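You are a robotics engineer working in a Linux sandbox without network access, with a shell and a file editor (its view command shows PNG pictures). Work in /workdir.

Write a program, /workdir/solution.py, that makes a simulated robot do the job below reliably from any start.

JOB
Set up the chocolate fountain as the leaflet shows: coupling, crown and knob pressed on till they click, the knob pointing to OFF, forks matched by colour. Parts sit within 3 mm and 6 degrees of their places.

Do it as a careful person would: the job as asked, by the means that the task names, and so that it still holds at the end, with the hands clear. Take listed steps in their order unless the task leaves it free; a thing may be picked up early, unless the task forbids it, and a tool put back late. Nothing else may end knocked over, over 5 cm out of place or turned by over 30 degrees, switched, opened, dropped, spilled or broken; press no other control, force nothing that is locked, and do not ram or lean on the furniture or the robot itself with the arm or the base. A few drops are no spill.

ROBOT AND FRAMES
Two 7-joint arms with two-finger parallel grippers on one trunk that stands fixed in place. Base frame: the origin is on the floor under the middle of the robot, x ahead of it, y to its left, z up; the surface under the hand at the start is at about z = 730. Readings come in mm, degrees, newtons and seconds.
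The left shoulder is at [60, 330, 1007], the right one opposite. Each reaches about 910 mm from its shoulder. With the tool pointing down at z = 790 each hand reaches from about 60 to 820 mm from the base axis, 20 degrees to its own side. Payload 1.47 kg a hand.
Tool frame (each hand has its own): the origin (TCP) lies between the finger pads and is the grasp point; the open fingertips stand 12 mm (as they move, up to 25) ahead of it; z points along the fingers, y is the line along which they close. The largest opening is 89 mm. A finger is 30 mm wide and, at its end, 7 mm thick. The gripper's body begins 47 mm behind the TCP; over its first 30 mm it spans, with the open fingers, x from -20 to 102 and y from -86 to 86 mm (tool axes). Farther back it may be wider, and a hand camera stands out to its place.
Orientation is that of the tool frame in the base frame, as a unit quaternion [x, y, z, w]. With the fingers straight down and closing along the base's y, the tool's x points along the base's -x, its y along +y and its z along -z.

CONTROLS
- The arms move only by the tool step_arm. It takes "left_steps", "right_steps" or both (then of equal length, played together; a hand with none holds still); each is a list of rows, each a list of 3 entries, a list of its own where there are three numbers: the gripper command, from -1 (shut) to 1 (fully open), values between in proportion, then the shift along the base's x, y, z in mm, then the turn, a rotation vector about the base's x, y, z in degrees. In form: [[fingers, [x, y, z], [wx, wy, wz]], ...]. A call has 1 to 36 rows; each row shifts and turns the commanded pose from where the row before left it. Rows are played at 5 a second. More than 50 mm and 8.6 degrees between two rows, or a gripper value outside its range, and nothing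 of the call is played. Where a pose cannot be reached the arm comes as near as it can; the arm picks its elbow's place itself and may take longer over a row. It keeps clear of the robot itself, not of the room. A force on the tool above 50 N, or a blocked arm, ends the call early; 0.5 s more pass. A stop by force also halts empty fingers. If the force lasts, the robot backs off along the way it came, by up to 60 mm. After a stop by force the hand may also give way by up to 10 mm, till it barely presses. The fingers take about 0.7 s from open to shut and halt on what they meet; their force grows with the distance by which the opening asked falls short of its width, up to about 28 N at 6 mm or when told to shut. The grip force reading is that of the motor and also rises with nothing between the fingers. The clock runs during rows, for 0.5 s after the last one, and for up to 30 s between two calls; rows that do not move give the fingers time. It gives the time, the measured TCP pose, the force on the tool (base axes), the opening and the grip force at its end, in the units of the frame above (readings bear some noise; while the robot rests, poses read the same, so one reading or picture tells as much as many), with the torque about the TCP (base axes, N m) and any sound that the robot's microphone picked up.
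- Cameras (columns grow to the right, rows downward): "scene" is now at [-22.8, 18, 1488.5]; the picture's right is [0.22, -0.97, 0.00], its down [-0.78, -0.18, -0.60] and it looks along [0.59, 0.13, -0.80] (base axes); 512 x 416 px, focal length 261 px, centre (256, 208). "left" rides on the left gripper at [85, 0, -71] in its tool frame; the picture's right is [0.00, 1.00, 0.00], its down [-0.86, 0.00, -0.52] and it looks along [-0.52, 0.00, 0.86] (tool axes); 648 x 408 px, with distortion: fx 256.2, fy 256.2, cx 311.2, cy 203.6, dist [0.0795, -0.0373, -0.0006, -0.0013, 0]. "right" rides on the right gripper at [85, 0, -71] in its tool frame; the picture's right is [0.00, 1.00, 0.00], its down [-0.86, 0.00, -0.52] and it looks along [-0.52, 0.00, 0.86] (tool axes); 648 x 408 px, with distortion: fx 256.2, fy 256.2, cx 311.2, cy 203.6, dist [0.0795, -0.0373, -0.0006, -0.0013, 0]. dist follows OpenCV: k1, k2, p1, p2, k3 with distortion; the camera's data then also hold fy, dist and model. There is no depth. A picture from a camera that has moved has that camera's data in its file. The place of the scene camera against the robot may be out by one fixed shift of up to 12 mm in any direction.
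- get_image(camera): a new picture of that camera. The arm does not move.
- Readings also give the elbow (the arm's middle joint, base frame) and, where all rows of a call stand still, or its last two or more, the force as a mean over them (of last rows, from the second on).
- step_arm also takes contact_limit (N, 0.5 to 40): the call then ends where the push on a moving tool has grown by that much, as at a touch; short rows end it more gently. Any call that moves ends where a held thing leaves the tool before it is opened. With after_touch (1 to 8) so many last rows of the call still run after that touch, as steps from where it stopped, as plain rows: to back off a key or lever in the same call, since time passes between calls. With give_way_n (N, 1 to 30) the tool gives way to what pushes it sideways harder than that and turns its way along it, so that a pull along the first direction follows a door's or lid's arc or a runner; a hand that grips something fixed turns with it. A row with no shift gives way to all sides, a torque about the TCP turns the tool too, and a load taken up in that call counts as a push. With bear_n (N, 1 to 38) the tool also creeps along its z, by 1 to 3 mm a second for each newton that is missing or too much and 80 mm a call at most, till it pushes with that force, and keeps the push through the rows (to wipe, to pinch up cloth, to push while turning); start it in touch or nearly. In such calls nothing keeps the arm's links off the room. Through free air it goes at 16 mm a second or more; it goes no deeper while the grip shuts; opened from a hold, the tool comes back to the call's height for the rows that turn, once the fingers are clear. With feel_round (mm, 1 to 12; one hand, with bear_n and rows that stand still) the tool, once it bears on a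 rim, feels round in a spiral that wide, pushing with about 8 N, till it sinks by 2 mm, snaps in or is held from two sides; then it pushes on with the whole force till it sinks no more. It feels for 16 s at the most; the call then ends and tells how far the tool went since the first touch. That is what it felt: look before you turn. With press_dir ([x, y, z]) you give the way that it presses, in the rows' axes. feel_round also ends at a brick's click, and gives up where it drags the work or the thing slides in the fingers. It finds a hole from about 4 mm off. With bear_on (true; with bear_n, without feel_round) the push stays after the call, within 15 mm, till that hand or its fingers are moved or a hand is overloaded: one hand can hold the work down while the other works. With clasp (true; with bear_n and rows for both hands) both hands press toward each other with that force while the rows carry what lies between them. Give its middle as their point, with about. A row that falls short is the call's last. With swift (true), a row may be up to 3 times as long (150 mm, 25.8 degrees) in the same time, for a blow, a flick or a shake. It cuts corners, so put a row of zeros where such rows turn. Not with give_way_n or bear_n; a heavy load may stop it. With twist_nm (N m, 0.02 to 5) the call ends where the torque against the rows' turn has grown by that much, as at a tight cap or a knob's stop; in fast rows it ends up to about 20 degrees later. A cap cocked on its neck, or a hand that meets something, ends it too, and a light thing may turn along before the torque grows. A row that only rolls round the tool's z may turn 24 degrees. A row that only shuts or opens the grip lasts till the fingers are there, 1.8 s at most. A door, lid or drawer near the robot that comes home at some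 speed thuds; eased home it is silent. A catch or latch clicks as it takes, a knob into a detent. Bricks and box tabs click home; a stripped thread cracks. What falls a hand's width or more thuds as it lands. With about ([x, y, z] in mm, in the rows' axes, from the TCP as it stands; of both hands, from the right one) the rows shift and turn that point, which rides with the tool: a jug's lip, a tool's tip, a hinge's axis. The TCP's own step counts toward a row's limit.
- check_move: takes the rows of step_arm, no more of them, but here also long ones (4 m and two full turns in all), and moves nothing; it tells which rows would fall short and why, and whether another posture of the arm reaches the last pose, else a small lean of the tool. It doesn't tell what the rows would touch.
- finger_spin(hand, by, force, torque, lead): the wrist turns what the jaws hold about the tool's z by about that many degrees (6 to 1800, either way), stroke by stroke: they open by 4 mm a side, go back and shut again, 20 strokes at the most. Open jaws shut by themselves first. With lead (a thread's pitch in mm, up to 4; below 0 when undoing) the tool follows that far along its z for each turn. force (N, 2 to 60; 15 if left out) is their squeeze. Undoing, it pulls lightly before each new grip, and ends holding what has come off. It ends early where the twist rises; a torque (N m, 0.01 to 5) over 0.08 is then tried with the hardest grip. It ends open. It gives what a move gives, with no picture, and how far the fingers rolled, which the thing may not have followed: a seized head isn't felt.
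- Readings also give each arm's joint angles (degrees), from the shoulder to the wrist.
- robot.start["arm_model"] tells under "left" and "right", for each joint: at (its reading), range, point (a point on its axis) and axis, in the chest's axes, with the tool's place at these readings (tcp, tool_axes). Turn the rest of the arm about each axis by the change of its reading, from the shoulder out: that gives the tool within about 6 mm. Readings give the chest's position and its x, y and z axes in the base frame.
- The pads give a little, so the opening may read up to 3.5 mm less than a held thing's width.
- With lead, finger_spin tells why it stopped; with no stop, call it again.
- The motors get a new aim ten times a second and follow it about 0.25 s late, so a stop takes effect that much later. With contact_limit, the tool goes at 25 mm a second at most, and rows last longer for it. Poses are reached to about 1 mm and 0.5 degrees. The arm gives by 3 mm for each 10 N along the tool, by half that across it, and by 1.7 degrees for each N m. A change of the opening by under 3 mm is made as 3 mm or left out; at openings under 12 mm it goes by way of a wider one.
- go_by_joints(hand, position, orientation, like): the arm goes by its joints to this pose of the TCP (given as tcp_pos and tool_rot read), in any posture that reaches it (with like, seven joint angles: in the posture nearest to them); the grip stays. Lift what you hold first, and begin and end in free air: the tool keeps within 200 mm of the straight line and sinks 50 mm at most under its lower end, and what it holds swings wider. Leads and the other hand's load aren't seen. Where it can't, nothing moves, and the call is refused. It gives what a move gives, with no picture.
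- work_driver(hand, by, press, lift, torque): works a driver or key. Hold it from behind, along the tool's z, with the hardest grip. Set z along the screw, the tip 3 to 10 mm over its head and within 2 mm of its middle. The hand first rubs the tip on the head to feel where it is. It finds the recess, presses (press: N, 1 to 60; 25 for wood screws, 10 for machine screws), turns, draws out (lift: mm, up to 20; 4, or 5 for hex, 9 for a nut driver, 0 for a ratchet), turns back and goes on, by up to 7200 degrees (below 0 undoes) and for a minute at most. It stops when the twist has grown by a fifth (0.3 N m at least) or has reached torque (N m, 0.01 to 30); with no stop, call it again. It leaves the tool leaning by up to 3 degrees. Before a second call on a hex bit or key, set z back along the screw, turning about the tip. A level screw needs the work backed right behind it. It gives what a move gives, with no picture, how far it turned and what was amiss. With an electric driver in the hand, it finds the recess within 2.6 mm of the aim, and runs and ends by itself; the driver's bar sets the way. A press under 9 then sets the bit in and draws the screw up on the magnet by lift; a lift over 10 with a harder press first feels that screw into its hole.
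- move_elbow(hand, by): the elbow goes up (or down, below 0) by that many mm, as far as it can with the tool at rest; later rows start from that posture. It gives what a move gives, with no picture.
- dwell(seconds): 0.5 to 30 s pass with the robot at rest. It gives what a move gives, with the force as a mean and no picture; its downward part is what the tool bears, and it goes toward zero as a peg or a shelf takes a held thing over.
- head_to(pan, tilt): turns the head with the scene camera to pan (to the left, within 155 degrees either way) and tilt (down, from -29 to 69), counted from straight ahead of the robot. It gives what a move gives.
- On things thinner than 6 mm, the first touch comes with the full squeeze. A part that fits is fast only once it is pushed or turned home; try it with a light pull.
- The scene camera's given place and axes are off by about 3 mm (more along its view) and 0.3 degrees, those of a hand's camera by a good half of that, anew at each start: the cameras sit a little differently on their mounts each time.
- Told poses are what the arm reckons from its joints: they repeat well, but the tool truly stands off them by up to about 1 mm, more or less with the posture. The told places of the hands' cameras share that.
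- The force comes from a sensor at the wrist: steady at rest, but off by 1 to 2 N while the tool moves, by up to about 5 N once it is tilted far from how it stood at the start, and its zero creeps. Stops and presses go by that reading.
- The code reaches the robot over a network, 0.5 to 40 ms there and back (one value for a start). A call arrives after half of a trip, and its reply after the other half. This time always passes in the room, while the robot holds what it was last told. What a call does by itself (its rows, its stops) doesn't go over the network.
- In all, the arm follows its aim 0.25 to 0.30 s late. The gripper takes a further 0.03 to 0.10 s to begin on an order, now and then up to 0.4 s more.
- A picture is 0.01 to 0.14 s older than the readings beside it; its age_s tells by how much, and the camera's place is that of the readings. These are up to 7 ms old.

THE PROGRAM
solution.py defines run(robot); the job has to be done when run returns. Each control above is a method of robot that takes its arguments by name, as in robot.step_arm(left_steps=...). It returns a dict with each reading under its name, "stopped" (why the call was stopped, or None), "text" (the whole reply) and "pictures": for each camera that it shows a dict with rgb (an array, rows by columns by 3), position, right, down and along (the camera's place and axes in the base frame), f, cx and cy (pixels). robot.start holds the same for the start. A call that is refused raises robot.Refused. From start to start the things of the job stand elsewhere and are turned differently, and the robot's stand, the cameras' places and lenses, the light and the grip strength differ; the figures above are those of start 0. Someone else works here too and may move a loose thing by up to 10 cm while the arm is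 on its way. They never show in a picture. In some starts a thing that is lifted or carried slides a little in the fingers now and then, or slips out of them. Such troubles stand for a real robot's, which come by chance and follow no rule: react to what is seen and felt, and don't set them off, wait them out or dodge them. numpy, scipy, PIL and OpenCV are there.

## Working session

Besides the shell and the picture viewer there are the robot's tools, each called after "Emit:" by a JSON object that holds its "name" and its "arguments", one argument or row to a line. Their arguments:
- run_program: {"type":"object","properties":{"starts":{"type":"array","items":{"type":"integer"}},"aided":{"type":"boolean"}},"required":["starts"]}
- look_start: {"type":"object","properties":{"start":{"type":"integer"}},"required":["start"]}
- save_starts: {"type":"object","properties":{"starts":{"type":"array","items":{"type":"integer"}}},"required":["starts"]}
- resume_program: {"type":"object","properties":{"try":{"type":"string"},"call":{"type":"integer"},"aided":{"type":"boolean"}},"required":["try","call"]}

Start 0 reads:
time: 0.0
left_tcp_pos: [438.5, 239.4, 1007.3]
left_tool_rot: [0.0, 1.0, 0.0, 0.001]
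left_wrist_force: [0.0, 0.0, 0.0]
left_ft_torque: [0.0, 0.0, 0.0]
left_opening: 88.9
left_gripper_force: 0.1
left_joint angles: [76.5, -30.5, -52.4, 126.4, -24.7, 74.8, -144.8]
left_elbow: [72.0, 458.2, 1276.2]
right_tcp_pos: [439.4, -145.3, 1010.7]
right_tool_rot: [-0.001, 1.0, 0.0, 0.0]
right_wrist_force: [0.0, 0.0, 0.0]
right_ft_torque: [0.0, 0.0, 0.0]
right_opening: 88.9
right_gripper_force: 0.0
right_joint angles: [83.4, -17.9, -51.3, 120.6, -14.6, 71.3, -141.8]
right_elbow: [93.9, -393.1, 1296.0]
chest position: [0.0, -0.1, 1007.0]
chest axes: [[1.0, 0.0004, 0.0], [-0.0004, 1.0, 0.0], [0.0, 0.0, 1.0]]
head pan, tilt: [12.8, 53.1]
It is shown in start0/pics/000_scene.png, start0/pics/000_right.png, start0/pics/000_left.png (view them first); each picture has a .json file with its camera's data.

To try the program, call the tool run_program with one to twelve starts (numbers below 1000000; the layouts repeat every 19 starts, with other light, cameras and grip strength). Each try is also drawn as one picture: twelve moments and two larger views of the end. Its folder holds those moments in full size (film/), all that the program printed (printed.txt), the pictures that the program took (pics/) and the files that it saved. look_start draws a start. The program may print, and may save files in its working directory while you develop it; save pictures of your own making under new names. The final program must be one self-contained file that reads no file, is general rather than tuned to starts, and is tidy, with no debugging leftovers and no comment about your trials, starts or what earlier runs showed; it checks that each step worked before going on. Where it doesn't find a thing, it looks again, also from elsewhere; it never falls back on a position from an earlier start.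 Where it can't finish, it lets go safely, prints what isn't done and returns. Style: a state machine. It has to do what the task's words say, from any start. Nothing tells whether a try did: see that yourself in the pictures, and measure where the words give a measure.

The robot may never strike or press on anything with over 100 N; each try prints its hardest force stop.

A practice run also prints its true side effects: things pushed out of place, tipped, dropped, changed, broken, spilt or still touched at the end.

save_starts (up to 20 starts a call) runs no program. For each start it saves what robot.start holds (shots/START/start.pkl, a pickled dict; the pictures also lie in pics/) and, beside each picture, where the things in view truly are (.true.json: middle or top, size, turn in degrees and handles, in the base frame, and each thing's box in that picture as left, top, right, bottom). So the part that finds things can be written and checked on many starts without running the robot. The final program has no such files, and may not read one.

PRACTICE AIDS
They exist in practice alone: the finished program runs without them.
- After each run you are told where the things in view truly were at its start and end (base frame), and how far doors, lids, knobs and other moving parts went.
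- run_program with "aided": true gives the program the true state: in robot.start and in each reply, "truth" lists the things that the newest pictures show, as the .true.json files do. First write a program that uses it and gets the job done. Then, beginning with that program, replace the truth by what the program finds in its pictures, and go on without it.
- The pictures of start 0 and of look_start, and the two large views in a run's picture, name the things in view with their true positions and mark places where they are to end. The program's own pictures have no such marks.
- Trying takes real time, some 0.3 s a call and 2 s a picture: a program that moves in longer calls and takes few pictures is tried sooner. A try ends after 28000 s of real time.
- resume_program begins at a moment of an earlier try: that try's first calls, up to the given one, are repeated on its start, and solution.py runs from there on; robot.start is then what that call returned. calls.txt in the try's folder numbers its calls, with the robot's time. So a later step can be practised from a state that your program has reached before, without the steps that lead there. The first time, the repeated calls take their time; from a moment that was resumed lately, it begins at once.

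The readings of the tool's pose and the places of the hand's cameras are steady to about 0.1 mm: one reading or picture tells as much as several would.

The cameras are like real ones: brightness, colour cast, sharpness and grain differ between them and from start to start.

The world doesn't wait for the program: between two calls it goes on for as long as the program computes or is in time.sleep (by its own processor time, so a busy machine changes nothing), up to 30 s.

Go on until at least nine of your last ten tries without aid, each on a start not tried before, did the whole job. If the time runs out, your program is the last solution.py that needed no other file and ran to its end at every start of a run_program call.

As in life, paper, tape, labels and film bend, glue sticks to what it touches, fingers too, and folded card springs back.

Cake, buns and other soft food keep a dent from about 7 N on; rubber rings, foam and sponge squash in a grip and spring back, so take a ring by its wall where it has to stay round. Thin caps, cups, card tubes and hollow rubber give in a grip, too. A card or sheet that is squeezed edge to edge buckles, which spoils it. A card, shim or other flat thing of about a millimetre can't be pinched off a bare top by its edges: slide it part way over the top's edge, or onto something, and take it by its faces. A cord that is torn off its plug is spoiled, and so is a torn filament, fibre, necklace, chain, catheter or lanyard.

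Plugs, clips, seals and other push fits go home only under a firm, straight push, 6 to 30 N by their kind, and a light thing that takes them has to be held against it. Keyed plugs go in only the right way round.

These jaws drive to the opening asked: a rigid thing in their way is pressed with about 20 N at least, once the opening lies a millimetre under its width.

```bash
cd /workdir; ls -laR . | head -60; cat start0/pics/*.json; nproc; free -g
```

```text
.:
total 16
drwxr-xr-x  4 agent agent 4096 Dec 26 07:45 .
drwxr-xr-x 22 root  root  4096 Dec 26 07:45 ..
drwxr-xr-x  2 agent agent 4096 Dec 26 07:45 pics
drwxr-xr-x  3 agent agent 4096 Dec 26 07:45 start0

./pics:
total 8
drwxr-xr-x 2 agent agent 4096 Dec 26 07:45 .
drwxr-xr-x 4 agent agent 4096 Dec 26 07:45 ..

./start0:
total 12
drwxr-xr-x 3 agent agent 4096 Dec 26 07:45 .
drwxr-xr-x 4 agent agent 4096 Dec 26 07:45 ..
drwxr-xr-x 2 agent agent 4096 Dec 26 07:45 pics

./start0/pics:
total 1080
drwxr-xr-x 2 agent agent   4096 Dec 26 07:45 .
drwxr-xr-x 3 agent agent   4096 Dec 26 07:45 ..
-rw-r--r-- 1 agent agent    274 Jan  1  1970 000_left.json
-rw-r--r-- 1 agent agent 387260 Jan  1  1970 000_left.png
-rw-r--r-- 1 agent agent    273 Jan  1  1970 000_right.json
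-rw-r--r-- 1 agent agent 392269 Jan  1  1970 000_right.png
-rw-r--r-- 1 agent agent    194 Jan  1  1970 000_scene.json
-rw-r--r-- 1 agent agent 301463 Jan  1  1970 000_scene.png
{"position": [352.2, 238.5, 1078.6], "right": [-0.0005, 1.0, -0.0011], "down": [0.8552, 0.001, 0.5183], "along": [0.5183, -0.0006, -0.8552], "f": 256.2, "cx": 311.2, "cy": 203.6, "fy": 256.2, "dist": [0.0795, -0.0373, -0.0006, -0.0013, 0], "model": "radial", "age_s": 0.046}{"position": [354.7, -144.7, 1082.1], "right": [-0.0009, 1.0, -0.0005], "down": [0.8556, 0.0011, 0.5176], "along": [0.5176, -0.0, -0.8556], "f": 256.2, "cx": 311.2, "cy": 203.6, "fy": 256.2, "dist": [0.0795, -0.0373, -0.0006, -0.0013, 0], "model": "radial", "age_s": 0.027}{"position": [-22.8, 18.0, 1488.5], "right": [0.2223, -0.975, 0.0], "down": [-0.7794, -0.1777, -0.6008], "along": [0.5857, 0.1335, -0.7994], "f": 260.7, "cx": 256.0, "cy": 208.0, "age_s": 0.029}2
               total        used        free      shared  buff/cache   available
Mem:               3           0           3           0           0           3
Swap:              0           0           0
```

View /workdir/start0/pics/000_scene.png

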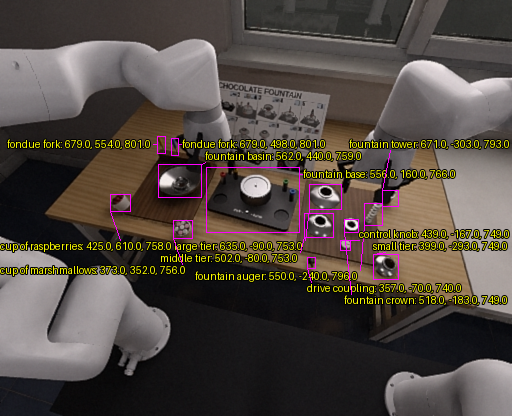

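View /workdir/start0/pics/000_right.png

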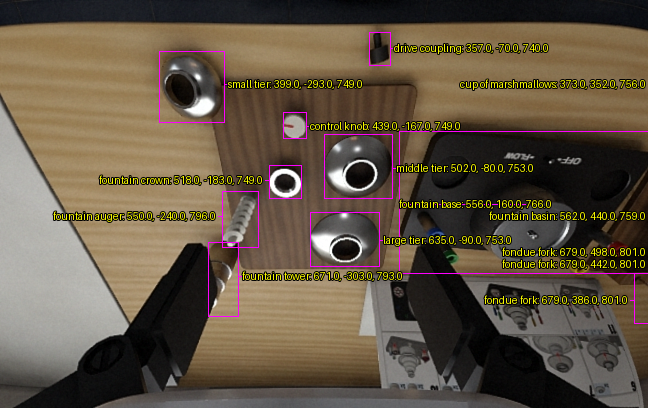

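View /workdir/start0/pics/000_left.png

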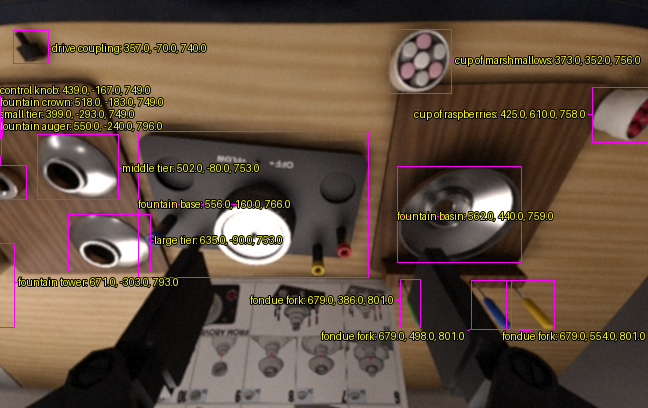

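Emit:
{"name": "save_starts", "arguments": {
  "starts": [0,1,2,3,4,5,6,7,8,9,10,11,12,13,14,15,16,17,18]
}}

```text
shots/0: start.pkl, pics/000_scene.true.json, pics/000_right.true.json, pics/000_left.true.json
shots/1: start.pkl, pics/000_scene.true.json, pics/000_right.true.json, pics/000_left.true.json
shots/2: start.pkl, pics/000_scene.true.json, pics/000_right.true.json, pics/000_left.true.json
shots/3: start.pkl, pics/000_scene.true.json, pics/000_right.true.json, pics/000_left.true.json
shots/4: start.pkl, pics/000_scene.true.json, pics/000_right.true.json, pics/000_left.true.json
shots/5: start.pkl, pics/000_scene.true.json, pics/000_right.true.json, pics/000_left.true.json
shots/6: start.pkl, pics/000_scene.true.json, pics/000_right.true.json, pics/000_left.true.json
shots/7: start.pkl, pics/000_scene.true.json, pics/000_right.true.json, pics/000_left.true.json
shots/8: start.pkl, pics/000_scene.true.json, pics/000_right.true.json, pics/000_left.true.json
shots/9: start.pkl, pics/000_scene.true.json, pics/000_right.true.json, pics/000_left.true.json
shots/10: start.pkl, pics/000_scene.true.json, pics/000_right.true.json, pics/000_left.true.json
shots/11: start.pkl, pics/000_scene.true.json, pics/000_right.true.json, pics/000_left.true.json
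shots/12: start.pkl, pics/000_scene.true.json, pics/000_right.true.json, pics/000_left.true.json
shots/13: start.pkl, pics/000_scene.true.json, pics/000_right.true.json, pics/000_left.true.json
shots/14: start.pkl, pics/000_scene.true.json, pics/000_right.true.json, pics/000_left.true.json
shots/15: start.pkl, pics/000_scene.true.json, pics/000_right.true.json, pics/000_left.true.json
shots/16: start.pkl, pics/000_scene.true.json, pics/000_right.true.json, pics/000_left.true.json
shots/17: start.pkl, pics/000_scene.true.json, pics/000_right.true.json, pics/000_left.true.json
shots/18: start.pkl, pics/000_scene.true.json, pics/000_right.true.json, pics/000_left.true.json
```

```bash
cd /workdir; ls -R shots/0; cat shots/0/pics/000_scene.true.json; echo; python3 -c "
import pickle
d=pickle.load(open('shots/0/start.pkl','rb'))
for k,v in d.items():
    if k=='pictures':
        for c,p in v.items():
            print(c,{a:(b if a!='rgb' else b.shape) for a,b in p.items()})
    else: print(k,repr(v))
"; python3 -c "import cv2,scipy,numpy,sys;print(cv2.__version__,scipy.__version__,numpy.__version__,sys.version)"; pip list 2>/dev/null
```

```text
shots/0:
pics
start.pkl

shots/0/pics:
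000_left.json
000_left.png
000_left.true.json
000_right.json
000_right.png
000_right.true.json
000_scene.json
000_scene.png
000_scene.true.json
{"time_s": 0.0, "things": [{"name": "fountain base", "centre": [556.0, 160.0, 766.0], "size": [300.0, 185.0, 72.0], "yaw": -95.0, "tilt": 0, "foot_top_z": [730.0, 802.0], "box": [206, 167, 299, 232]}, {"name": "fountain basin", "centre": [562.0, 440.0, 759.0], "size": [156.0, 156.0, 39.0], "yaw": -90.0, "tilt": 0, "foot_top_z": [740.0, 779.0], "box": [158, 164, 201, 197]}, {"name": "fountain auger", "centre": [550.0, -240.0, 796.0], "size": [22.0, 22.0, 112.0], "yaw": -90.0, "tilt": 0, "foot_top_z": [740.0, 852.0], "box": [364, 203, 382, 225]}, {"name": "fountain tower", "centre": [671.0, -303.0, 793.0], "size": [50.0, 50.0, 125.0], "yaw": -28.0, "tilt": 0, "foot_top_z": [730.0, 855.0], "box": [382, 190, 398, 206]}, {"name": "large tier", "centre": [635.0, -90.0, 753.0], "size": [116.0, 116.0, 26.0], "yaw": -90.0, "tilt": 0, "foot_top_z": [740.0, 766.0], "box": [309, 184, 341, 209]}, {"name": "middle tier", "centre": [502.0, -80.0, 753.0], "size": [96.0, 96.0, 26.0], "yaw": -90.0, "tilt": 0, "foot_top_z": [740.0, 766.0], "box": [304, 213, 333, 237]}, {"name": "small tier", "centre": [399.0, -293.0, 749.0], "size": [76.0, 76.0, 26.0], "yaw": -69.0, "tilt": 9, "foot_top_z": [728.0, 770.0], "box": [373, 254, 398, 279]}, {"name": "cup of raspberries", "centre": [425.0, 610.0, 758.0], "size": [55.0, 55.0, 43.0], "yaw": -101.0, "tilt": 19, "foot_top_z": [727.0, 788.0], "box": [110, 194, 130, 211]}, {"name": "cup of marshmallows", "centre": [373.0, 352.0, 756.0], "size": [55.0, 55.0, 43.0], "yaw": -120.0, "tilt": 15, "foot_top_z": [726.0, 787.0], "box": [173, 220, 192, 238]}, {"name": "fondue fork", "centre": [679.0, 442.0, 801.0], "size":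 [12.0, 12.0, 121.0], "yaw": -90.0, "tilt": 3, "foot_top_z": [740.0, 861.0]}, {"name": "fondue fork", "centre": [679.0, 554.0, 801.0], "size": [12.0, 12.0, 121.0], "yaw": -90.0, "tilt": 3, "foot_top_z": [740.0, 861.0], "box": [157, 136, 165, 153]}, {"name": "fondue fork", "centre": [679.0, 386.0, 801.0], "size": [12.0, 12.0, 121.0], "yaw": -90.0, "tilt": 3, "foot_top_z": [740.0, 861.0]}, {"name": "fondue fork", "centre": [679.0, 498.0, 801.0], "size": [12.0, 12.0, 121.0], "yaw": -90.0, "tilt": 3, "foot_top_z": [740.0, 861.0], "box": [171, 138, 178, 155]}, {"name": "drive coupling", "centre": [357.0, -70.0, 740.0], "size": [21.0, 21.0, 28.0], "yaw": 91.0, "tilt": 90, "foot_top_z": [730.0, 751.0], "box": [307, 257, 315, 268]}, {"name": "fountain crown", "centre": [518.0, -183.0, 749.0], "size": [45.0, 45.0, 18.0], "yaw": -161.0, "tilt": 0, "foot_top_z": [740.0, 758.0], "box": [344, 219, 358, 232]}, {"name": "control knob", "centre": [439.0, -167.0, 749.0], "size": [29.0, 29.0, 18.0], "yaw": 81.0, "tilt": 0, "foot_top_z": [740.0, 758.0], "box": [340, 240, 350, 250]}]}
stopped None
text 'time: 0.0\nleft_tcp_pos: [438.5, 239.4, 1007.3]\nleft_tool_rot: [0.0, 1.0, 0.0, 0.001]\nleft_wrist_force: [0.0, 0.0, 0.0]\nleft_ft_torque: [0.0, 0.0, 0.0]\nleft_opening: 88.9\nleft_gripper_force: 0.1\nleft_joint angles: [76.5, -30.5, -52.4, 126.4, -24.7, 74.8, -144.8]\nleft_elbow: [72.0, 458.2, 1276.2]\nright_tcp_pos: [439.4, -145.3, 1010.7]\nright_tool_rot: [-0.001, 1.0, 0.0, 0.0]\nright_wrist_force: [0.0, 0.0, 0.0]\nright_ft_torque: [0.0, 0.0, 0.0]\nright_opening: 88.9\nright_gripper_force: 0.0\nright_joint angles: [83.4, -17.9, -51.3, 120.6, -14.6, 71.3, -141.8]\nright_elbow: [93.9, -393.1, 1296.0]\nchest position: [0.0, -0.1, 1007.0]\nchest axes: [[1.0, 0.0004, 0.0], [-0.0004, 1.0, 0.0],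 [0.0, 0.0, 1.0]]\nhead pan, tilt: [12.8, 53.1]'
time 0.0
left_tcp_pos [438.5, 239.4, 1007.3]
left_tool_rot [0.0, 1.0, 0.0, 0.001]
left_wrist_force [0.0, 0.0, 0.0]
left_ft_torque [0.0, 0.0, 0.0]
left_opening 88.9
left_gripper_force 0.1
left_joint angles [76.5, -30.5, -52.4, 126.4, -24.7, 74.8, -144.8]
left_elbow [72.0, 458.2, 1276.2]
right_tcp_pos [439.4, -145.3, 1010.7]
right_tool_rot [-0.001, 1.0, 0.0, 0.0]
right_wrist_force [0.0, 0.0, 0.0]
right_ft_torque [0.0, 0.0, 0.0]
right_opening 88.9
right_gripper_force 0.0
right_joint angles [83.4, -17.9, -51.3, 120.6, -14.6, 71.3, -141.8]
right_elbow [93.9, -393.1, 1296.0]
chest position [0.0, -0.1, 1007.0]
chest axes [[1.0, 0.0004, 0.0], [-0.0004, 1.0, 0.0], [0.0, 0.0, 1.0]]
head pan, tilt [12.8, 53.1]
scene {'position': array([ -22.8,   18. , 1488.5]), 'right': array([ 0.2223, -0.975 ,  0.    ]), 'down': array([-0.7794, -0.1777, -0.6008]), 'along': array([ 0.5857,  0.1335, -0.7994]), 'f': 260.7, 'cx': 256.0, 'cy': 208.0, 'age_s': 0.029, 'rgb': (416, 512, 3)}
right {'position': array([ 354.7, -144.7, 1082.1]), 'right': array([-9.e-04,  1.e+00, -5.e-04]), 'down': array([0.8556, 0.0011, 0.5176]), 'along': array([ 0.5176, -0.    , -0.8556]), 'f': 256.2, 'cx': 311.2, 'cy': 203.6, 'fy': 256.2, 'dist': array([ 0.0795, -0.0373, -0.0006, -0.0013,  0.    ]), 'model': 'radial', 'age_s': 0.027, 'rgb': (408, 648, 3)}
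left {'position': array([ 352.2,  238.5, 1078.6]), 'right': array([-5.0e-04,  1.0e+00, -1.1e-03]), 'down': array([0.8552, 0.001 , 0.5183]), 'along': array([ 5.183e-01, -6.000e-04, -8.552e-01]), 'f': 256.2, 'cx': 311.2, 'cy': 203.6, 'fy': 256.2, 'dist': array([ 0.0795, -0.0373, -0.0006, -0.0013,  0.    ]), 'model': 'radial', 'age_s': 0.046, 'rgb': (408, 648, 3)}
arm_model {'left': {'at': [76.5, -30.51, -52.37, 126.37, -24.65, 74.78, -144.84], 'range': [[-175.0, 175.0], [-116.0, 118.0], [-175.0, 175.0], [-3.0, 181.0], [-175.0, 175.0], [-95.0, 178.0], [-175.0, 175.0]], 'point': [[60.0, 330.0, 0.0], [60.0, 330.0, 0.0], [25.3, 474.6, 252.4], [72.2, 457.5, 268.7], [376.1, 283.0, 247.2], [376.1, 283.0, 247.2], [438.4, 239.2, 150.3]], 'axis': [[0.0, 0.0, -1.0], [0.9724, 0.2334, 0.0], [0.1185, -0.4936, -0.8616], [0.4344, 0.806, -0.4021], [-0.7893, 0.5557, 0.2613], [0.5758, 0.8176, 0.0006], [-0.0014, 0.0003, 1.0]], 'slides': [False, False, False, False, False, False, False], 'tcp': [438.6, 239.1, 0.5], 'tool_axes': [[-1.0, 0.0, -0.0014], [0.0, 1.0, -0.0003], [0.0014, -0.0003, -1.0]]}, 'right': {'at': [83.38, -17.85, -51.27, 120.64, -14.64, 71.31, -141.77], 'range': [[-175.0, 175.0], [-116.0, 118.0], [-175.0, 175.0], [-3.0, 181.0], [-175.0, 175.0], [-95.0, 178.0], [-175.0, 175.0]], 'point': [[60.0, -330.0, 0.0], [60.0, -330.0, 0.0], [49.6, -419.2, 278.9], [93.9, -392.9, 289.0], [379.7, -192.5, 250.4], [379.7, -192.5, 250.4], [439.4, -145.4, 153.4]], 'axis': [[0.0, 0.0, 1.0], [-0.9933, 0.1154, 0.0], [-0.0354, -0.3045, 0.9518], [-0.5357, 0.8098, 0.2392], [0.7439, 0.5867, -0.3201], [-0.6193, 0.7851, -0.0002], [0.0004, 0.0001, -1.0]], 'slides': [False, False, False, False, False, False, False], 'tcp': [439.5, -145.4, 3.6], 'tool_axes': [[-1.0, -0.0006, -0.0004], [-0.0006, 1.0, 0.0001],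 [0.0004, 0.0001, -1.0]]}}
4.12.0 1.16.1 2.3.5 3.13.15 (main, Aug  5 2026, 12:25:43) [GCC 15.3.0]
```

```bash
cd /workdir; mkdir -p tmp; cat > tmp/mont.py <<'E'
import sys,cv2,numpy as np
def mont(files,out,cols,scale=1.0):
    ims=[cv2.imread(f) if isinstance(f,str) else f for f in files]
    ims=[cv2.resize(i,None,fx=scale,fy=scale,interpolation=cv2.INTER_CUBIC if scale>1 else cv2.INTER_AREA) for i in ims]
    h=max(i.shape[0] for i in ims);w=max(i.shape[1] for i in ims)
    rows=(len(ims)+cols-1)//cols
    M=np.zeros((rows*h,cols*w,3),np.uint8)
    for k,i in enumerate(ims):
        M[k//cols*h:k//cols*h+i.shape[0],k%cols*w:k%cols*w+i.shape[1]]=i
    cv2.imwrite(out,M)
if __name__=='__main__':
    mont(sys.argv[4:],sys.argv[1],int(sys.argv[2]),float(sys.argv[3]))
E
python3 tmp/mont.py tmp/a.png 3 1 shots/{0,1,2,3,4,5,6,7,8}/pics/000_scene.png; python3 tmp/mont.py tmp/b.png 3 1 shots/{9,10,11,12,13,14,15,16,17}/pics/000_scene.png
python3 - <<'E'
import json
for s in range(19):
    th={}
    for c in ['scene','left','right']:
        for t in json.load(open(f'/workdir/shots/{s}/pics/000_{c}.true.json'))['things']:
            th[(t['name'],tuple(t['centre']))]=t
    print(s)
    print('  '+'; '.join(f"{t['name'].replace('fountain ','').replace('fondue ','').replace('cup of ','')[:8]} {[int(x) for x in t['centre']]} y{t['yaw']:.0f} t{t['tilt']}" for t in th.values()))
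E
```

```text
0
  base [556, 160, 766] y-95 t0; basin [562, 440, 759] y-90 t0; auger [550, -240, 796] y-90 t0; tower [671, -303, 793] y-28 t0; large ti [635, -90, 753] y-90 t0; middle t [502, -80, 753] y-90 t0; small ti [399, -293, 749] y-69 t9; raspberr [425, 610, 758] y-101 t19; marshmal [373, 352, 756] y-120 t15; fork [679, 442, 801] y-90 t3; fork [679, 554, 801] y-90 t3; fork [679, 386, 801] y-90 t3; fork [679, 498, 801] y-90 t3; drive co [357, -70, 740] y91 t90; crown [518, -183, 749] y-161 t0; control  [439, -167, 749] y81 t0
1
  base [506, 111, 766] y-84 t0; basin [562, 390, 759] y-90 t0; auger [550, -290, 796] y-90 t0; tower [713, -356, 793] y96 t0; large ti [635, -140, 753] y-90 t0; middle t [502, -130, 753] y-90 t0; small ti [426, -258, 753] y-19 t0; raspberr [427, 515, 761] y14 t0; marshmal [655, 567, 756] y-98 t15; fork [679, 392, 801] y-90 t3; fork [679, 504, 801] y-90 t3; fork [679, 336, 801] y-90 t3; fork [679, 448, 801] y-90 t3; drive co [358, -33, 740] y-114 t90; crown [538, -215, 749] y-90 t0; control  [357, -158, 739] y164 t0
2
  base [620, 120, 766] y-86 t0; basin [612, 390, 759] y-90 t0; auger [591, -288, 796] y-89 t0; tower [793, -305, 793] y36 t0; large ti [675, -137, 753] y-89 t0; middle t [542, -129, 753] y-89 t0; small ti [428, -327, 749] y-160 t9; raspberr [551, 582, 751] y27 t0; marshmal [431, 313, 758] y-163 t20; fork [729, 392, 801] y-90 t3; fork [729, 336, 801] y-90 t3; fork [729, 448, 801] y-90 t3; drive co [442, 24, 740] y-78 t90; crown [578, -213, 749] y-89 t0; control  [419, -178, 739] y104 t0; tier boa [590, -193, 741] y-89 t0
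3
  base [576, 59, 766] y-94 t0; basin [563, 358, 759] y-90 t0; auger [550, -340, 796] y-90 t0; tower [369, -368, 793] y53 t0; large ti [635, -190, 753] y-90 t0; middle t [502, -180, 753] y-90 t0; small ti [564, -430, 743] y130 t0; raspberr [456, 490, 761] y-24 t0; marshmal [367, 328, 751] y-84 t0; fork [680, 359, 801] y-90 t3; fork [681, 471, 801] y-90 t3; fork [680, 303, 801] y-90 t3; fork [680, 415, 801] y-90 t3; drive co [347, -156, 740] y180 t90; crown [582, -289, 749] y-101 t0; control  [350, -246, 739] y129 t0
4
  base [462, 158, 766] y-87 t0; basin [512, 440, 759] y-90 t0; auger [500, -240, 796] y-90 t0; tower [422, -309, 793] y-17 t0; large ti [585, -90, 753] y-90 t0; middle t [452, -80, 753] y-90 t0; small ti [392, -218, 753] y-177 t0; raspberr [527, 636, 751] y-106 t0; marshmal [334, 541, 759] y-52 t23; fork [629, 442, 801] y-90 t3; fork [629, 554, 801] y-90 t3; fork [629, 386, 801] y-90 t3; fork [629, 498, 801] y-90 t3; drive co [323, -38, 740] y-81 t90; crown [488, -165, 749] y-90 t0; control  [337, -133, 745] y60 t34
5
  base [645, 54, 766] y-91 t0; basin [606, 321, 759] y87 t0; auger [650, -340, 796] y-90 t0; tower [720, -333, 802] y93 t0; large ti [735, -190, 753] y-90 t0; middle t [602, -180, 753] y-90 t0; small ti [508, -399, 749] y-180 t9; raspberr [472, 483, 756] y-30 t15; marshmal [584, 482, 761] y68 t0; fork [779, 354, 801] y-90 t3; fork [778, 466, 801] y-90 t3; fork [779, 298, 801] y-90 t3; fork [778, 410, 801] y-90 t3; drive co [466, -170, 740] y150 t90; crown [638, -265, 749] y-90 t0; control  [520, -199, 749] y-54 t0
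6
  base [572, 63, 766] y-90 t0; basin [513, 417, 759] y-179 t0; auger [550, -340, 796] y-90 t0; tower [748, -348, 793] y-43 t0; large ti [635, -190, 753] y-90 t0; middle t [502, -180, 753] y-90 t0; small ti [398, -370, 749] y167 t10; raspberr [646, 527, 751] y167 t0; marshmal [372, 331, 756] y117 t15; fork [679, 342, 801] y-90 t3; fork [679, 454, 801] y-90 t3; fork [679, 286, 801] y-90 t3; fork [679, 398, 801] y-90 t3; drive co [420, -170, 750] y-3 t90; crown [538, -265, 749] y-90 t0; control  [415, -250, 749] y114 t0
7
  base [558, 67, 766] y-86 t0; basin [565, 355, 759] y-175 t0; auger [550, -340, 796] y-90 t0; tower [608, -358, 802] y-155 t0; large ti [635, -190, 753] y-90 t0; middle t [502, -180, 753] y-90 t0; small ti [380, -330, 750] y159 t12; raspberr [404, 393, 761] y20 t0; marshmal [555, 515, 757] y88 t15; fork [677, 457, 801] y-89 t3; fork [681, 289, 801] y-89 t3; fork [679, 401, 801] y-89 t3; drive co [371, -180, 740] y-106 t90; crown [576, -287, 749] y-86 t0; control  [428, -225, 749] y-90 t0; tier boa [550, -245, 741] y-90 t0
8
  base [530, 119, 766] y-96 t0; basin [512, 390, 759] y-90 t0; auger [500, -290, 796] y-90 t0; tower [586, -375, 793] y-27 t0; large ti [585, -140, 753] y-90 t0; middle t [452, -130, 753] y-90 t0; small ti [347, -288, 753] y-67 t0; raspberr [711, 504, 751] y-9 t0; marshmal [325, 289, 757] y-169 t15; fork [629, 392, 801] y-90 t3; fork [629, 504, 801] y-90 t3; fork [629, 336, 801] y-90 t3; fork [629, 448, 801] y-90 t3; drive co [320, -109, 740] y125 t90; crown [439, -257, 749] y-78 t0; control  [321, -159, 739] y-32 t0
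9
  base [634, 168, 766] y-97 t0; basin [612, 440, 759] y-90 t0; auger [600, -240, 796] y-90 t0; tower [636, -327, 793] y180 t0; large ti [685, -90, 753] y-90 t0; middle t [552, -80, 753] y-90 t0; small ti [431, -271, 749] y58 t9; raspberr [794, 549, 751] y33 t0; marshmal [423, 451, 757] y-133 t15; fork [729, 442, 801] y-90 t3; fork [729, 554, 801] y-90 t3; fork [729, 386, 801] y-90 t3; fork [729, 498, 801] y-90 t3; drive co [422, 23, 740] y-141 t90; crown [588, -165, 749] y-90 t0; control  [461, -97, 749] y4 t0
10
  base [523, 57, 766] y-92 t0; basin [563, 379, 759] y176 t0; auger [550, -340, 796] y-90 t0; tower [585, -406, 793] y109 t0; large ti [635, -190, 753] y-90 t0; middle t [502, -180, 753] y-90 t0; small ti [456, -350, 753] y-78 t0; raspberr [402, 478, 761] y-6 t0; marshmal [375, 393, 757] y167 t16; fork [679, 342, 801] y-90 t3; fork [679, 454, 801] y-90 t3; fork [679, 286, 801] y-90 t3; fork [679, 398, 801] y-90 t3; drive co [385, -76, 740] y156 t90; crown [538, -265, 749] y-90 t0; control  [403, -246, 749] y57 t0
11
  base [561, 125, 766] y-93 t0; basin [612, 390, 759] y-90 t0; auger [600, -290, 796] y-90 t0; tower [785, -328, 793] y6 t0; large ti [685, -140, 753] y-90 t0; middle t [552, -130, 753] y-90 t0; small ti [471, -284, 753] y-25 t0; raspberr [715, 582, 751] y38 t0; marshmal [543, 585, 751] y-9 t0; fork [729, 392, 801] y-90 t3; fork [729, 504, 801] y-90 t3; fork [729, 336, 801] y-90 t3; fork [729, 448, 801] y-90 t3; drive co [408, -91, 740] y148 t90; crown [588, -215, 749] y-90 t0; control  [434, -177, 744] y-123 t28
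12
  base [569, 159, 766] y-95 t0; basin [576, 415, 759] y-92 t0; auger [550, -240, 796] y-90 t0; tower [825, -257, 753] y152 t96; large ti [635, -90, 753] y-90 t0; middle t [502, -80, 753] y-90 t0; small ti [450, -307, 749] y-143 t9; raspberr [618, 628, 751] y-3 t0; marshmal [445, 383, 761] y-104 t0; fork [679, 442, 801] y-90 t3; fork [679, 554, 801] y-90 t3; fork [679, 386, 801] y-90 t3; fork [679, 498, 801] y-90 t3; drive co [396, 12, 740] y179 t90; crown [538, -165, 749] y-90 t0; control  [382, -83, 744] y-49 t25
13
  base [571, 73, 766] y-93 t0; basin [612, 340, 759] y-90 t0; auger [600, -340, 796] y-90 t0; tower [652, -436, 793] y-119 t0; large ti [685, -190, 753] y-90 t0; middle t [552, -180, 753] y-90 t0; small ti [517, -425, 743] y145 t0; raspberr [646, 487, 761] y43 t0; marshmal [415, 434, 751] y-47 t0; fork [729, 342, 801] y-90 t3; fork [729, 454, 801] y-90 t3; fork [729, 286, 801] y-90 t3; fork [729, 398, 801] y-90 t3; drive co [459, -168, 750] y-91 t90; crown [512, -309, 749] y0 t0; control  [429, -212, 739] y-68 t0
14
  base [642, 207, 766] y-87 t0; basin [612, 499, 759] y-90 t0; auger [600, -190, 796] y-90 t0; tower [820, -322, 753] y33 t96; large ti [685, -40, 753] y-90 t0; middle t [552, -30, 753] y-90 t0; small ti [618, -270, 743] y90 t0; raspberr [599, 633, 761] y139 t0; marshmal [453, 447, 761] y-134 t0; fork [729, 502, 801] y-90 t3; fork [728, 614, 801] y-90 t3; fork [729, 446, 801] y-90 t3; fork [728, 558, 801] y-90 t3; drive co [460, -12, 750] y105 t90; crown [624, -137, 749] y173 t0; control  [423, -64, 739] y180 t0
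15
  base [499, 65, 766] y-90 t0; basin [511, 314, 759] y174 t0; auger [504, -340, 796] y-89 t0; tower [580, -343, 802] y159 t0; large ti [586, -188, 753] y-89 t0; middle t [453, -181, 753] y-89 t0; small ti [337, -337, 751] y-24 t12; raspberr [489, 521, 751] y-170 t0; marshmal [330, 302, 758] y-53 t19; fork [629, 342, 801] y-90 t3; fork [629, 454, 801] y-90 t3; fork [629, 286, 801] y-90 t3; fork [629, 398, 801] y-90 t3; drive co [365, -176, 750] y-76 t90; crown [439, -330, 749] y24 t0; control  [380, -227, 749] y-89 t0
16
  base [497, 160, 766] y-95 t0; basin [462, 440, 759] y-90 t0; auger [450, -240, 796] y-90 t0; tower [535, -307, 793] y-37 t0; large ti [535, -90, 753] y-90 t0; middle t [402, -80, 753] y-90 t0; small ti [354, -292, 750] y34 t11; raspberr [365, 622, 751] y22 t0; marshmal [285, 434, 759] y-117 t26; fork [579, 442, 801] y-90 t3; fork [579, 554, 801] y-90 t3; fork [579, 386, 801] y-90 t3; fork [579, 498, 801] y-90 t3; drive co [277, -34, 740] y-133 t90; crown [438, -165, 749] y-90 t0; control  [328, -125, 749] y-90 t0
17
  base [512, 168, 766] y-89 t0; basin [562, 440, 759] y-90 t0; auger [550, -240, 796] y-90 t0; tower [739, -274, 793] y58 t0; large ti [635, -90, 753] y-90 t0; middle t [502, -80, 753] y-90 t0; small ti [398, -197, 753] y94 t0; raspberr [420, 454, 761] y-24 t0; marshmal [575, 583, 761] y-61 t0; fork [679, 442, 801] y-90 t3; fork [679, 554, 801] y-90 t3; fork [679, 386, 801] y-90 t3; fork [679, 498, 801] y-90 t3; drive co [371, -60, 739] y128 t117; crown [607, -204, 749] y119 t0; control  [428, -125, 749] y-90 t0
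18
  base [430, 169, 766] y-90 t0; basin [462, 440, 759] y-90 t0; auger [450, -240, 796] y-90 t0; tower [319, -258, 802] y0 t0; large ti [535, -90, 753] y-90 t0; middle t [402, -80, 753] y-90 t0; small ti [466, -319, 743] y-67 t0; raspberr [300, 543, 761] y-180 t0; marshmal [306, 465, 761] y28 t0; fork [579, 442, 801] y-90 t3; fork [579, 554, 801] y-90 t3; fork [579, 386, 801] y-90 t3; fork [579, 498, 801] y-90 t3; drive co [254, -45, 740] y136 t90; crown [390, -179, 749] y146 t0; control  [328, -125, 749] y-90 t0
```

View /workdir/tmp/a.png

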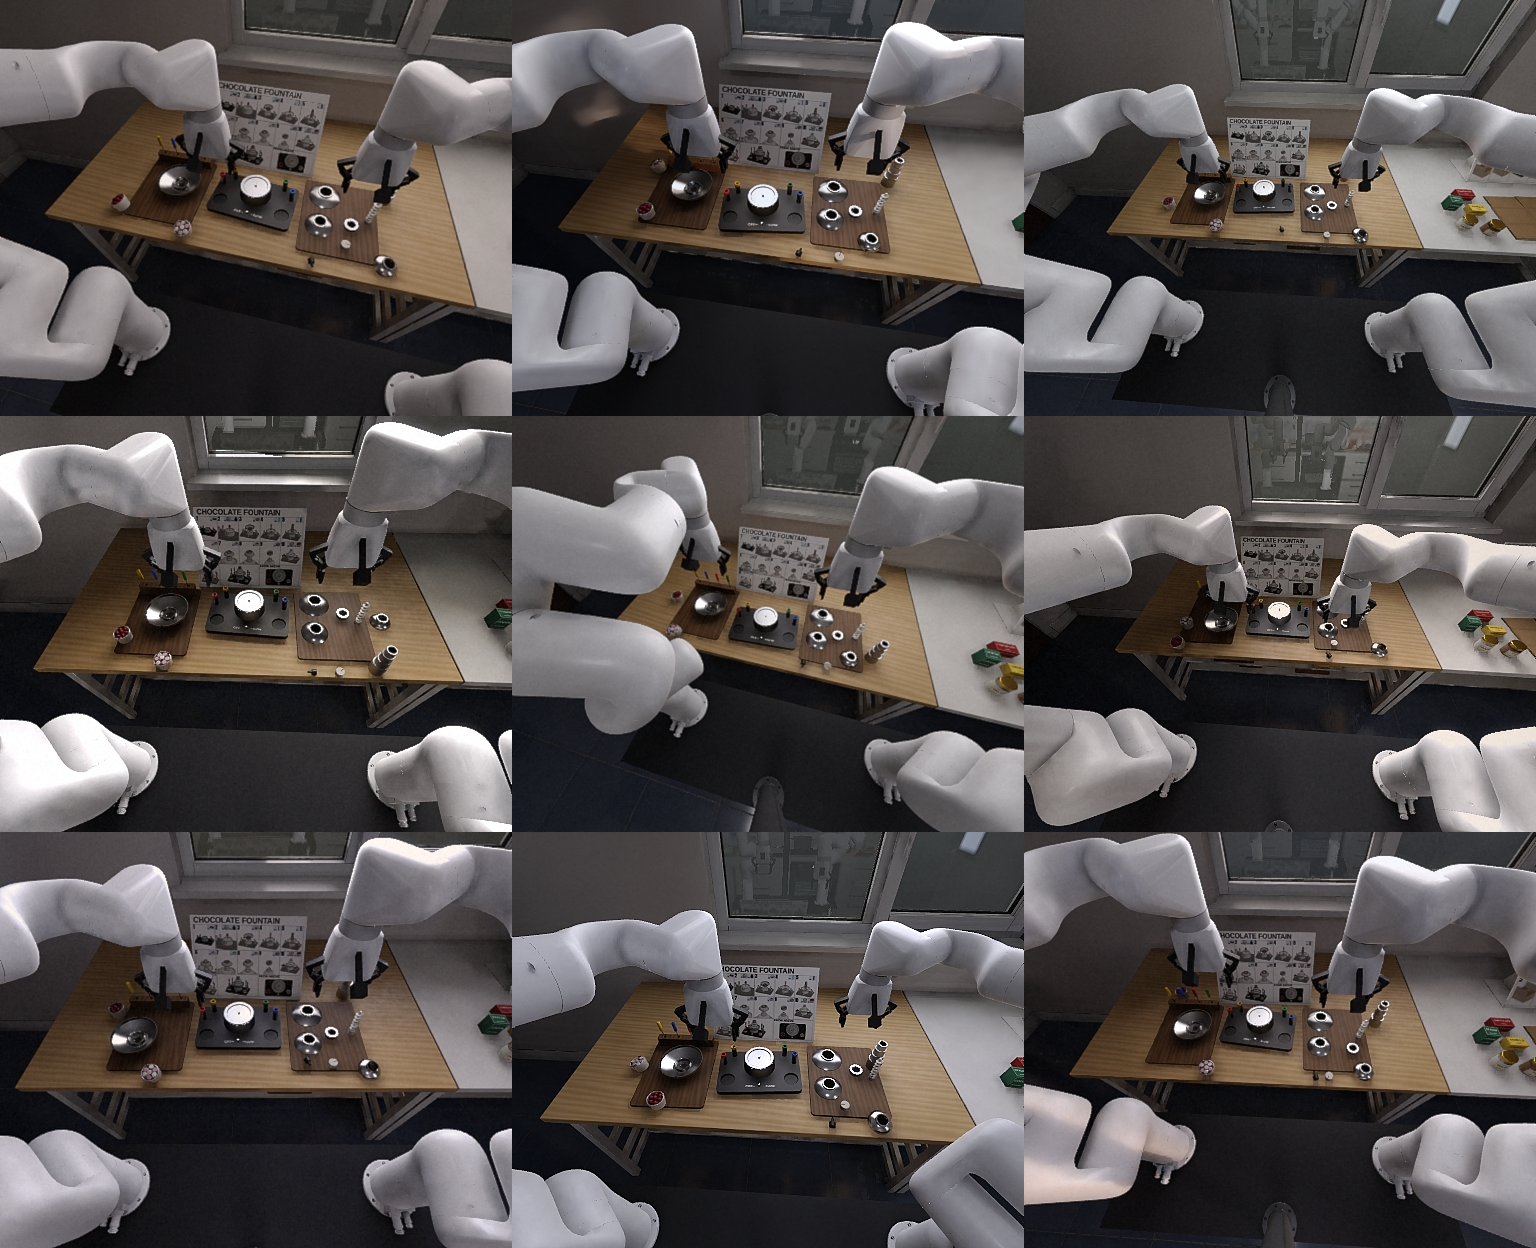

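```bash
cd /workdir; cat > tmp/lib0.py <<'E'
import numpy as np, cv2, pickle, time
from scipy.spatial.transform import Rotation as Rot
DOWN=np.array([[-1,0,0],[0,1,0],[0,0,-1.]])
CAM=np.array([85,0,-71.])
def Rz(a): return Rot.from_euler('z',a,degrees=True).as_matrix()
def Ry(a): return Rot.from_euler('y',a,degrees=True).as_matrix()
def Rx(a): return Rot.from_euler('x',a,degrees=True).as_matrix()
class B:
    def __init__(s,robot):
        s.r=robot; s.last=robot.start; s.g={'left':1.,'right':1.}; s.n=0
    def pose(s,h):
        return np.array(s.last[h+'_tcp_pos']),Rot.from_quat(s.last[h+'_tool_rot']).as_matrix()
    def move(s,h,p,R=None,step=45,**k):
        p0,R0=s.pose(h)
        if R is None: R=R0
        d=np.array(p)-p0; w=Rot.from_matrix(R@R0.T).as_rotvec(degrees=True)
        n=int(max(1,np.ceil(np.linalg.norm(d)/step),np.ceil(np.linalg.norm(w)/8)))
        rows=[[s.g[h],list(map(float,d/n)),list(map(float,w/n))]]*n
        while rows:
            s.last=s.r.step_arm(**{h+'_steps':rows[:36]},**k); rows=rows[36:]
        p1,R1=s.pose(h)
        print(h,np.round(p,1),'err',np.round(p1-p,1),np.round(Rot.from_matrix(R1@R.T).as_rotvec(degrees=True),1),s.last['stopped'],s.last[h+'_joint angles'],list(s.last.get('pictures',{})),s.last['time'])
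        return s.last
    def snap(s,c,name):
        r=s.r.get_image(camera=c); p=r['pictures'][c]
        pickle.dump(dict(p,truth=r.get('truth'),read={k:v for k,v in s.last.items() if k!='pictures'}),open(f'{name}.pkl','wb'))
        return p
E
cat tmp/lib0.py > solution.py; cat >> solution.py <<'E'
def run(robot):
    b=B(robot)
    print([m for m in dir(robot) if not m.startswith('_')])
    r=b.move('right',[440,-300,1050],DOWN)
    print(r['text']); print(r.keys())
    b.move('left',[600,160,1000],Ry(-30)@DOWN)
    b.snap('left','leaf0')
    b.move('left',[680,160,960],Ry(-40)@DOWN)
    b.snap('left','leaf1')
    b.move('left',[680,230,1000],Ry(-40)@DOWN)
    b.snap('left','leaf2')
    b.move('left',[680,60,1000],Ry(-40)@DOWN)
    b.snap('left','leaf3')
    b.move('left',[560,160,900],DOWN)
    b.snap('left','base0')
    b.move('left',[500,160,860],DOWN)
    b.snap('left','base1')
    b.move('left',[560,440,900],DOWN)
    b.snap('left','basin0')
    b.move('left',[620,470,920],DOWN)
    b.snap('left','forks')
    r=robot.get_image(camera='scene'); print(r['text']); print(r.keys())
E
```

```text
(no output)
```

Emit:
{"name": "run_program", "arguments": {
  "starts": [0],
  "aided": true
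}}

```text
start 0: the program ran to its end; ended at 15 s after 18 calls; force stops 0; side effects: none; picture: runs/002_start0/film.png
truly, at the start (base frame, mm): fountain base middle [556.0, 160.0, 766.0], turned -95.0 degrees; fountain basin middle [562.0, 440.0, 759.0], turned -90.0 degrees; fountain auger middle [550.0, -240.0, 796.0], turned -90.0 degrees; fountain tower middle [671.0, -303.0, 793.0], turned -28.0 degrees; large tier middle [635.0, -90.0, 753.0], turned -90.0 degrees; middle tier middle [502.0, -80.0, 753.0], turned -90.0 degrees; small tier middle [399.0, -293.0, 749.0], turned -69.0 degrees; cup of raspberries middle [425.0, 610.0, 758.0], turned -101.0 degrees; cup of marshmallows middle [373.0, 352.0, 756.0], turned -120.0 degrees; fondue fork middle [679.0, 442.0, 801.0], turned -90.0 degrees; fondue fork middle [679.0, 554.0, 801.0], turned -90.0 degrees; fondue fork middle [679.0, 386.0, 801.0], turned -90.0 degrees; fondue fork middle [679.0, 498.0, 801.0], turned -90.0 degrees; drive coupling middle [357.0, -70.0, 740.0], turned 91.0 degrees; fountain crown middle [518.0, -183.0, 749.0], turned -161.0 degrees; control knob middle [439.0, -167.0, 749.0], turned 81.0 degrees
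truly, at the end (base frame, mm): fountain base middle [556.0, 160.0, 766.0], turned -95.0 degrees; fountain basin middle [562.0, 440.0, 759.0], turned -90.0 degrees; fountain auger middle [550.0, -240.0, 796.0], turned -90.0 degrees; fountain tower middle [671.0, -303.0, 793.0], turned -28.0 degrees; large tier middle [635.0, -90.0, 753.0], turned -90.0 degrees; middle tier middle [502.0, -80.0, 753.0], turned -90.0 degrees; small tier middle [399.0, -293.0, 749.0], turned -69.0 degrees; cup of raspberries middle [425.0, 610.0, 758.0], turned -101.0 degrees; cup of marshmallows middle [373.0, 352.0, 756.0], turned -120.0 degrees; fondue fork middle [679.0, 442.0, 801.0], turned -90.0 degrees; fondue fork middle [679.0, 554.0, 801.0], turned -90.0 degrees; fondue fork middle [679.0, 386.0, 801.0], turned -90.0 degrees; fondue fork middle [679.0, 498.0, 801.0], turned -90.0 degrees; drive coupling middle [357.0, -70.0, 740.0], turned 91.0 degrees; fountain crown middle [518.0, -183.0, 749.0], turned -161.0 degrees; control knob middle [439.0, -167.0, 749.0], turned 81.0 degrees
['Refused', 'start']
right [ 440 -300 1050] err [-0.3 -0.3  0. ] [ 0.2 -0.1  0.1] None [70.6, -35.0, -50.5, 121.2, -26.3, 83.4, -151.2] [] 1.4
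time: 1.4
left_tcp_pos: [438.6, 239.3, 1007.5]
left_tool_rot: [0.0, 1.0, 0.0, 0.001]
left_wrist_force: [0.1, 0.4, 0.1]
left_ft_torque: [-0.07, 0.01, 0.0]
left_opening: 88.9
left_gripper_force: 0.1
left_joint angles: [76.5, -30.5, -52.3, 126.4, -24.6, 74.8, -144.8]
left_elbow: [72.0, 458.2, 1276.2]
right_tcp_pos: [439.7, -300.3, 1050.0]
right_tool_rot: [-0.001, 1.0, 0.002, 0.001]
right_wrist_force: [0.5, 0.5, 0.3]
right_ft_torque: [-0.06, 0.06, 0.0]
right_opening: 88.9
right_gripper_force: 0.0
right_joint angles: [70.6, -35.0, -50.5, 121.2, -26.3, 83.4, -151.2]
right_elbow: [52.2, -476.0, 1265.8]
right joints allow a turn about the tool's z of: [350.0, -60.0]
chest position: [0.1, -0.0, 1007.0]
chest axes: [[1.0, 0.0, -0.0001], [0.0, 1.0, -0.0001], [0.0001, 0.0001, 1.0]]
head pan, tilt: [12.8, 53.1]
dict_keys(['stopped', 'text', 'time', 'left_tcp_pos', 'left_tool_rot', 'left_wrist_force', 'left_ft_torque', 'left_opening', 'left_gripper_force', 'left_joint angles', 'left_elbow', 'right_tcp_pos', 'right_tool_rot', 'right_wrist_force', 'right_ft_torque', 'right_opening', 'right_gripper_force', 'right_joint angles', 'right_elbow', "right joints allow a turn about the tool's z of", 'chest position', 'chest axes', 'head pan, tilt', 'truth', 'pictures'])
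left [ 600  160 1000] err [-0.8  1.1  0.5] [0.2 0.5 0.2] None [85.2, 0.1, -65.8, 122.0, -18.7, 31.2, -146.7] [] 2.7
left [680 160 960] err [ 0.3 -1.  -1. ] [-0.1 -0.2 -0. ] None [59.8, 20.5, -45.0, 117.5, 3.5, 9.5, -161.6] [] 4.0
left [ 680  230 1000] err [ 0.2 -0.7  0.2] [-0.1 -0.2 -0. ] None [48.0, 10.5, -39.3, 119.4, -3.1, 12.7, -165.6] [] 5.7
left [ 680   60 1000] err [-0.5 -0.3  0.3] [-0.1  0.2 -0. ] None [62.7, 22.8, -40.9, 104.3, -8.5, 22.4, -144.4] [] 7.4
left [560 160 900] err [ 0.8  1.5 -0.6] [-0.1 -0.1 -0.1] None [48.2, 17.4, -32.4, 109.5, 11.2, 56.2, -169.4] [] 9.8
left [500 160 860] err [0.  0.1 0.4] [-0.1 -0.2 -0.2] None [51.8, 9.8, -31.4, 125.5, 7.1, 46.1, -164.3] [] 10.7
left [560 440 900] err [ 0.6 -1.7  0.2] [0.1 0.  0.2] None [-67.1, 22.5, 60.6, 112.7, -23.3, 58.0, -175.5] [] 13.7
left [620 470 920] err [-0.9  1.1  0.3] [ 0.1 -0.1  0.2] None [-56.5, 33.4, 53.8, 93.8, -28.9, 67.6, -175.7] [] 15.4
taken
dict_keys(['stopped', 'text', 'taken', 'truth', 'pictures'])
```

```bash
cd /workdir; ls -R runs | head -80; cat runs/002_start0/calls.txt; python3 tmp/mont.py tmp/a.png 2 1.5 $(ls runs/002_start0/pics/*left.png | sed -n 2,5p)
```

```text
runs:
002_start0

runs/002_start0:
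base0.pkl
base1.pkl
basin0.pkl
calls.txt
film
film.png
forks.pkl
leaf0.pkl
leaf1.pkl
leaf2.pkl
leaf3.pkl
pics
printed.txt
solution.py

runs/002_start0/film:
00_0s.png
01_0s.png
02_6s.png
03_6s.png
04_6s.png
05_11s.png
06_11s.png
07_15s.png
08_15s.png
09_15s.png
10_15s.png
11_15s.png

runs/002_start0/pics:
000_left.json
000_left.png
000_right.json
000_right.png
000_scene.json
000_scene.png
003_left.json
003_left.png
005_left.json
005_left.png
008_left.json
008_left.png
010_left.json
010_left.png
012_left.json
012_left.png
014_left.json
014_left.png
017_left.json
017_left.png
019_left.json
019_left.png
020_scene.json
020_scene.png
1 1.4 s step_arm
2 2.7 s step_arm
3 2.7 s get_image
4 4.0 s step_arm
5 4.0 s get_image
6 5.7 s step_arm
7 5.7 s get_image
8 7.4 s step_arm
9 7.5 s get_image
10 9.8 s step_arm
11 9.8 s get_image
12 10.7 s step_arm
13 10.7 s get_image
14 13.7 s step_arm
15 13.7 s get_image
16 15.4 s step_arm
17 15.4 s get_image
18 15.5 s get_image
```

View /workdir/runs/002_start0/film.png

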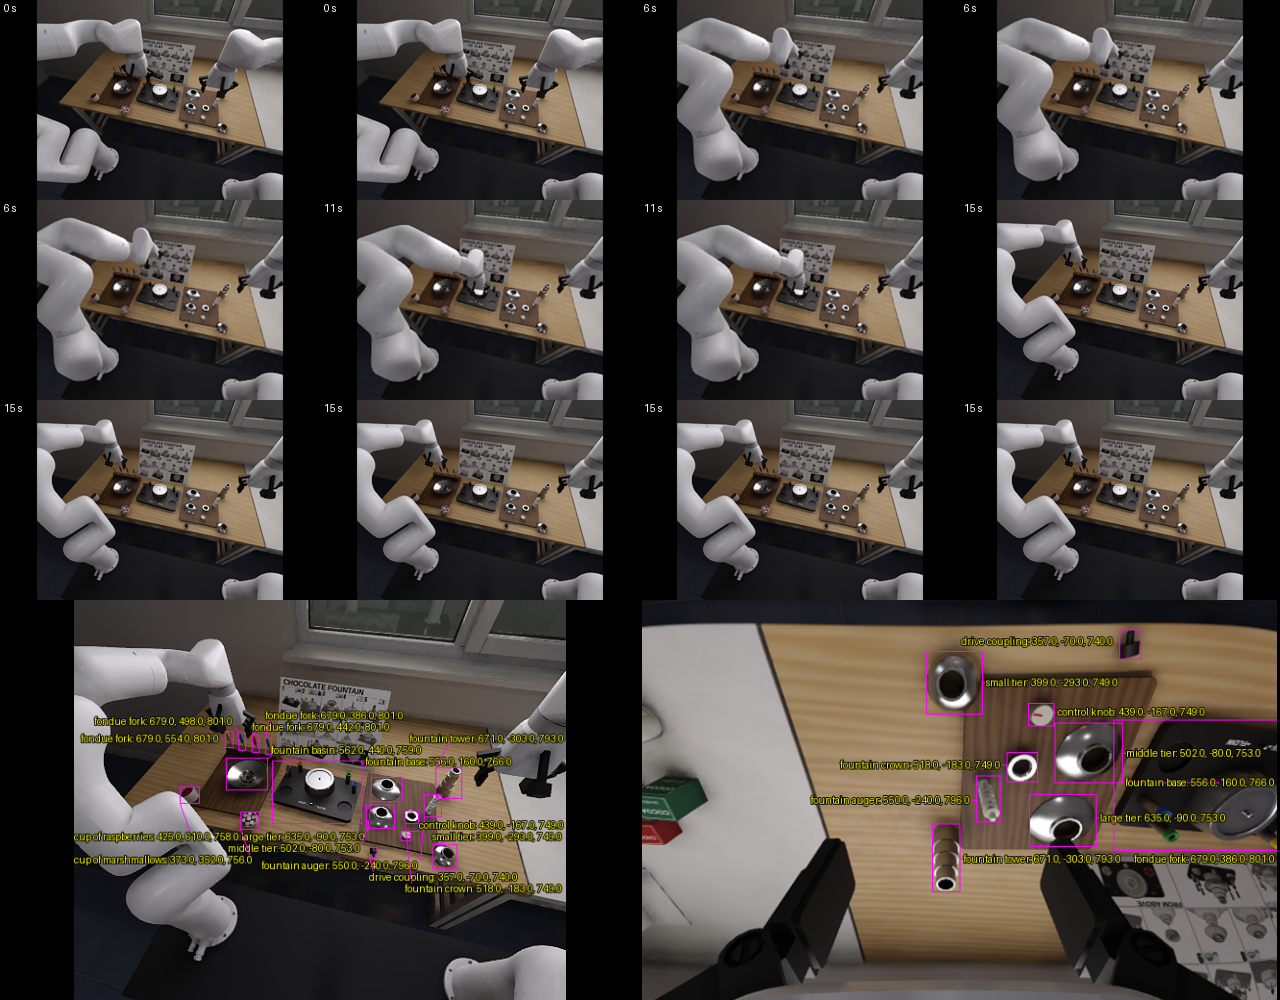

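```bash
cd /workdir; python3 - <<'E'
import cv2,sys
sys.path.insert(0,'tmp')
from mont import mont
f=lambda n:cv2.imread(f'runs/002_start0/pics/{n:03d}_left.png')[::-1,::-1]
mont([f(3),f(5),f(8),f(10)],'tmp/a.png',2,1.5)
mont([f(12),f(14),f(17),f(19)],'tmp/b.png',2,1.5)
E
```

```text
(no output)
```

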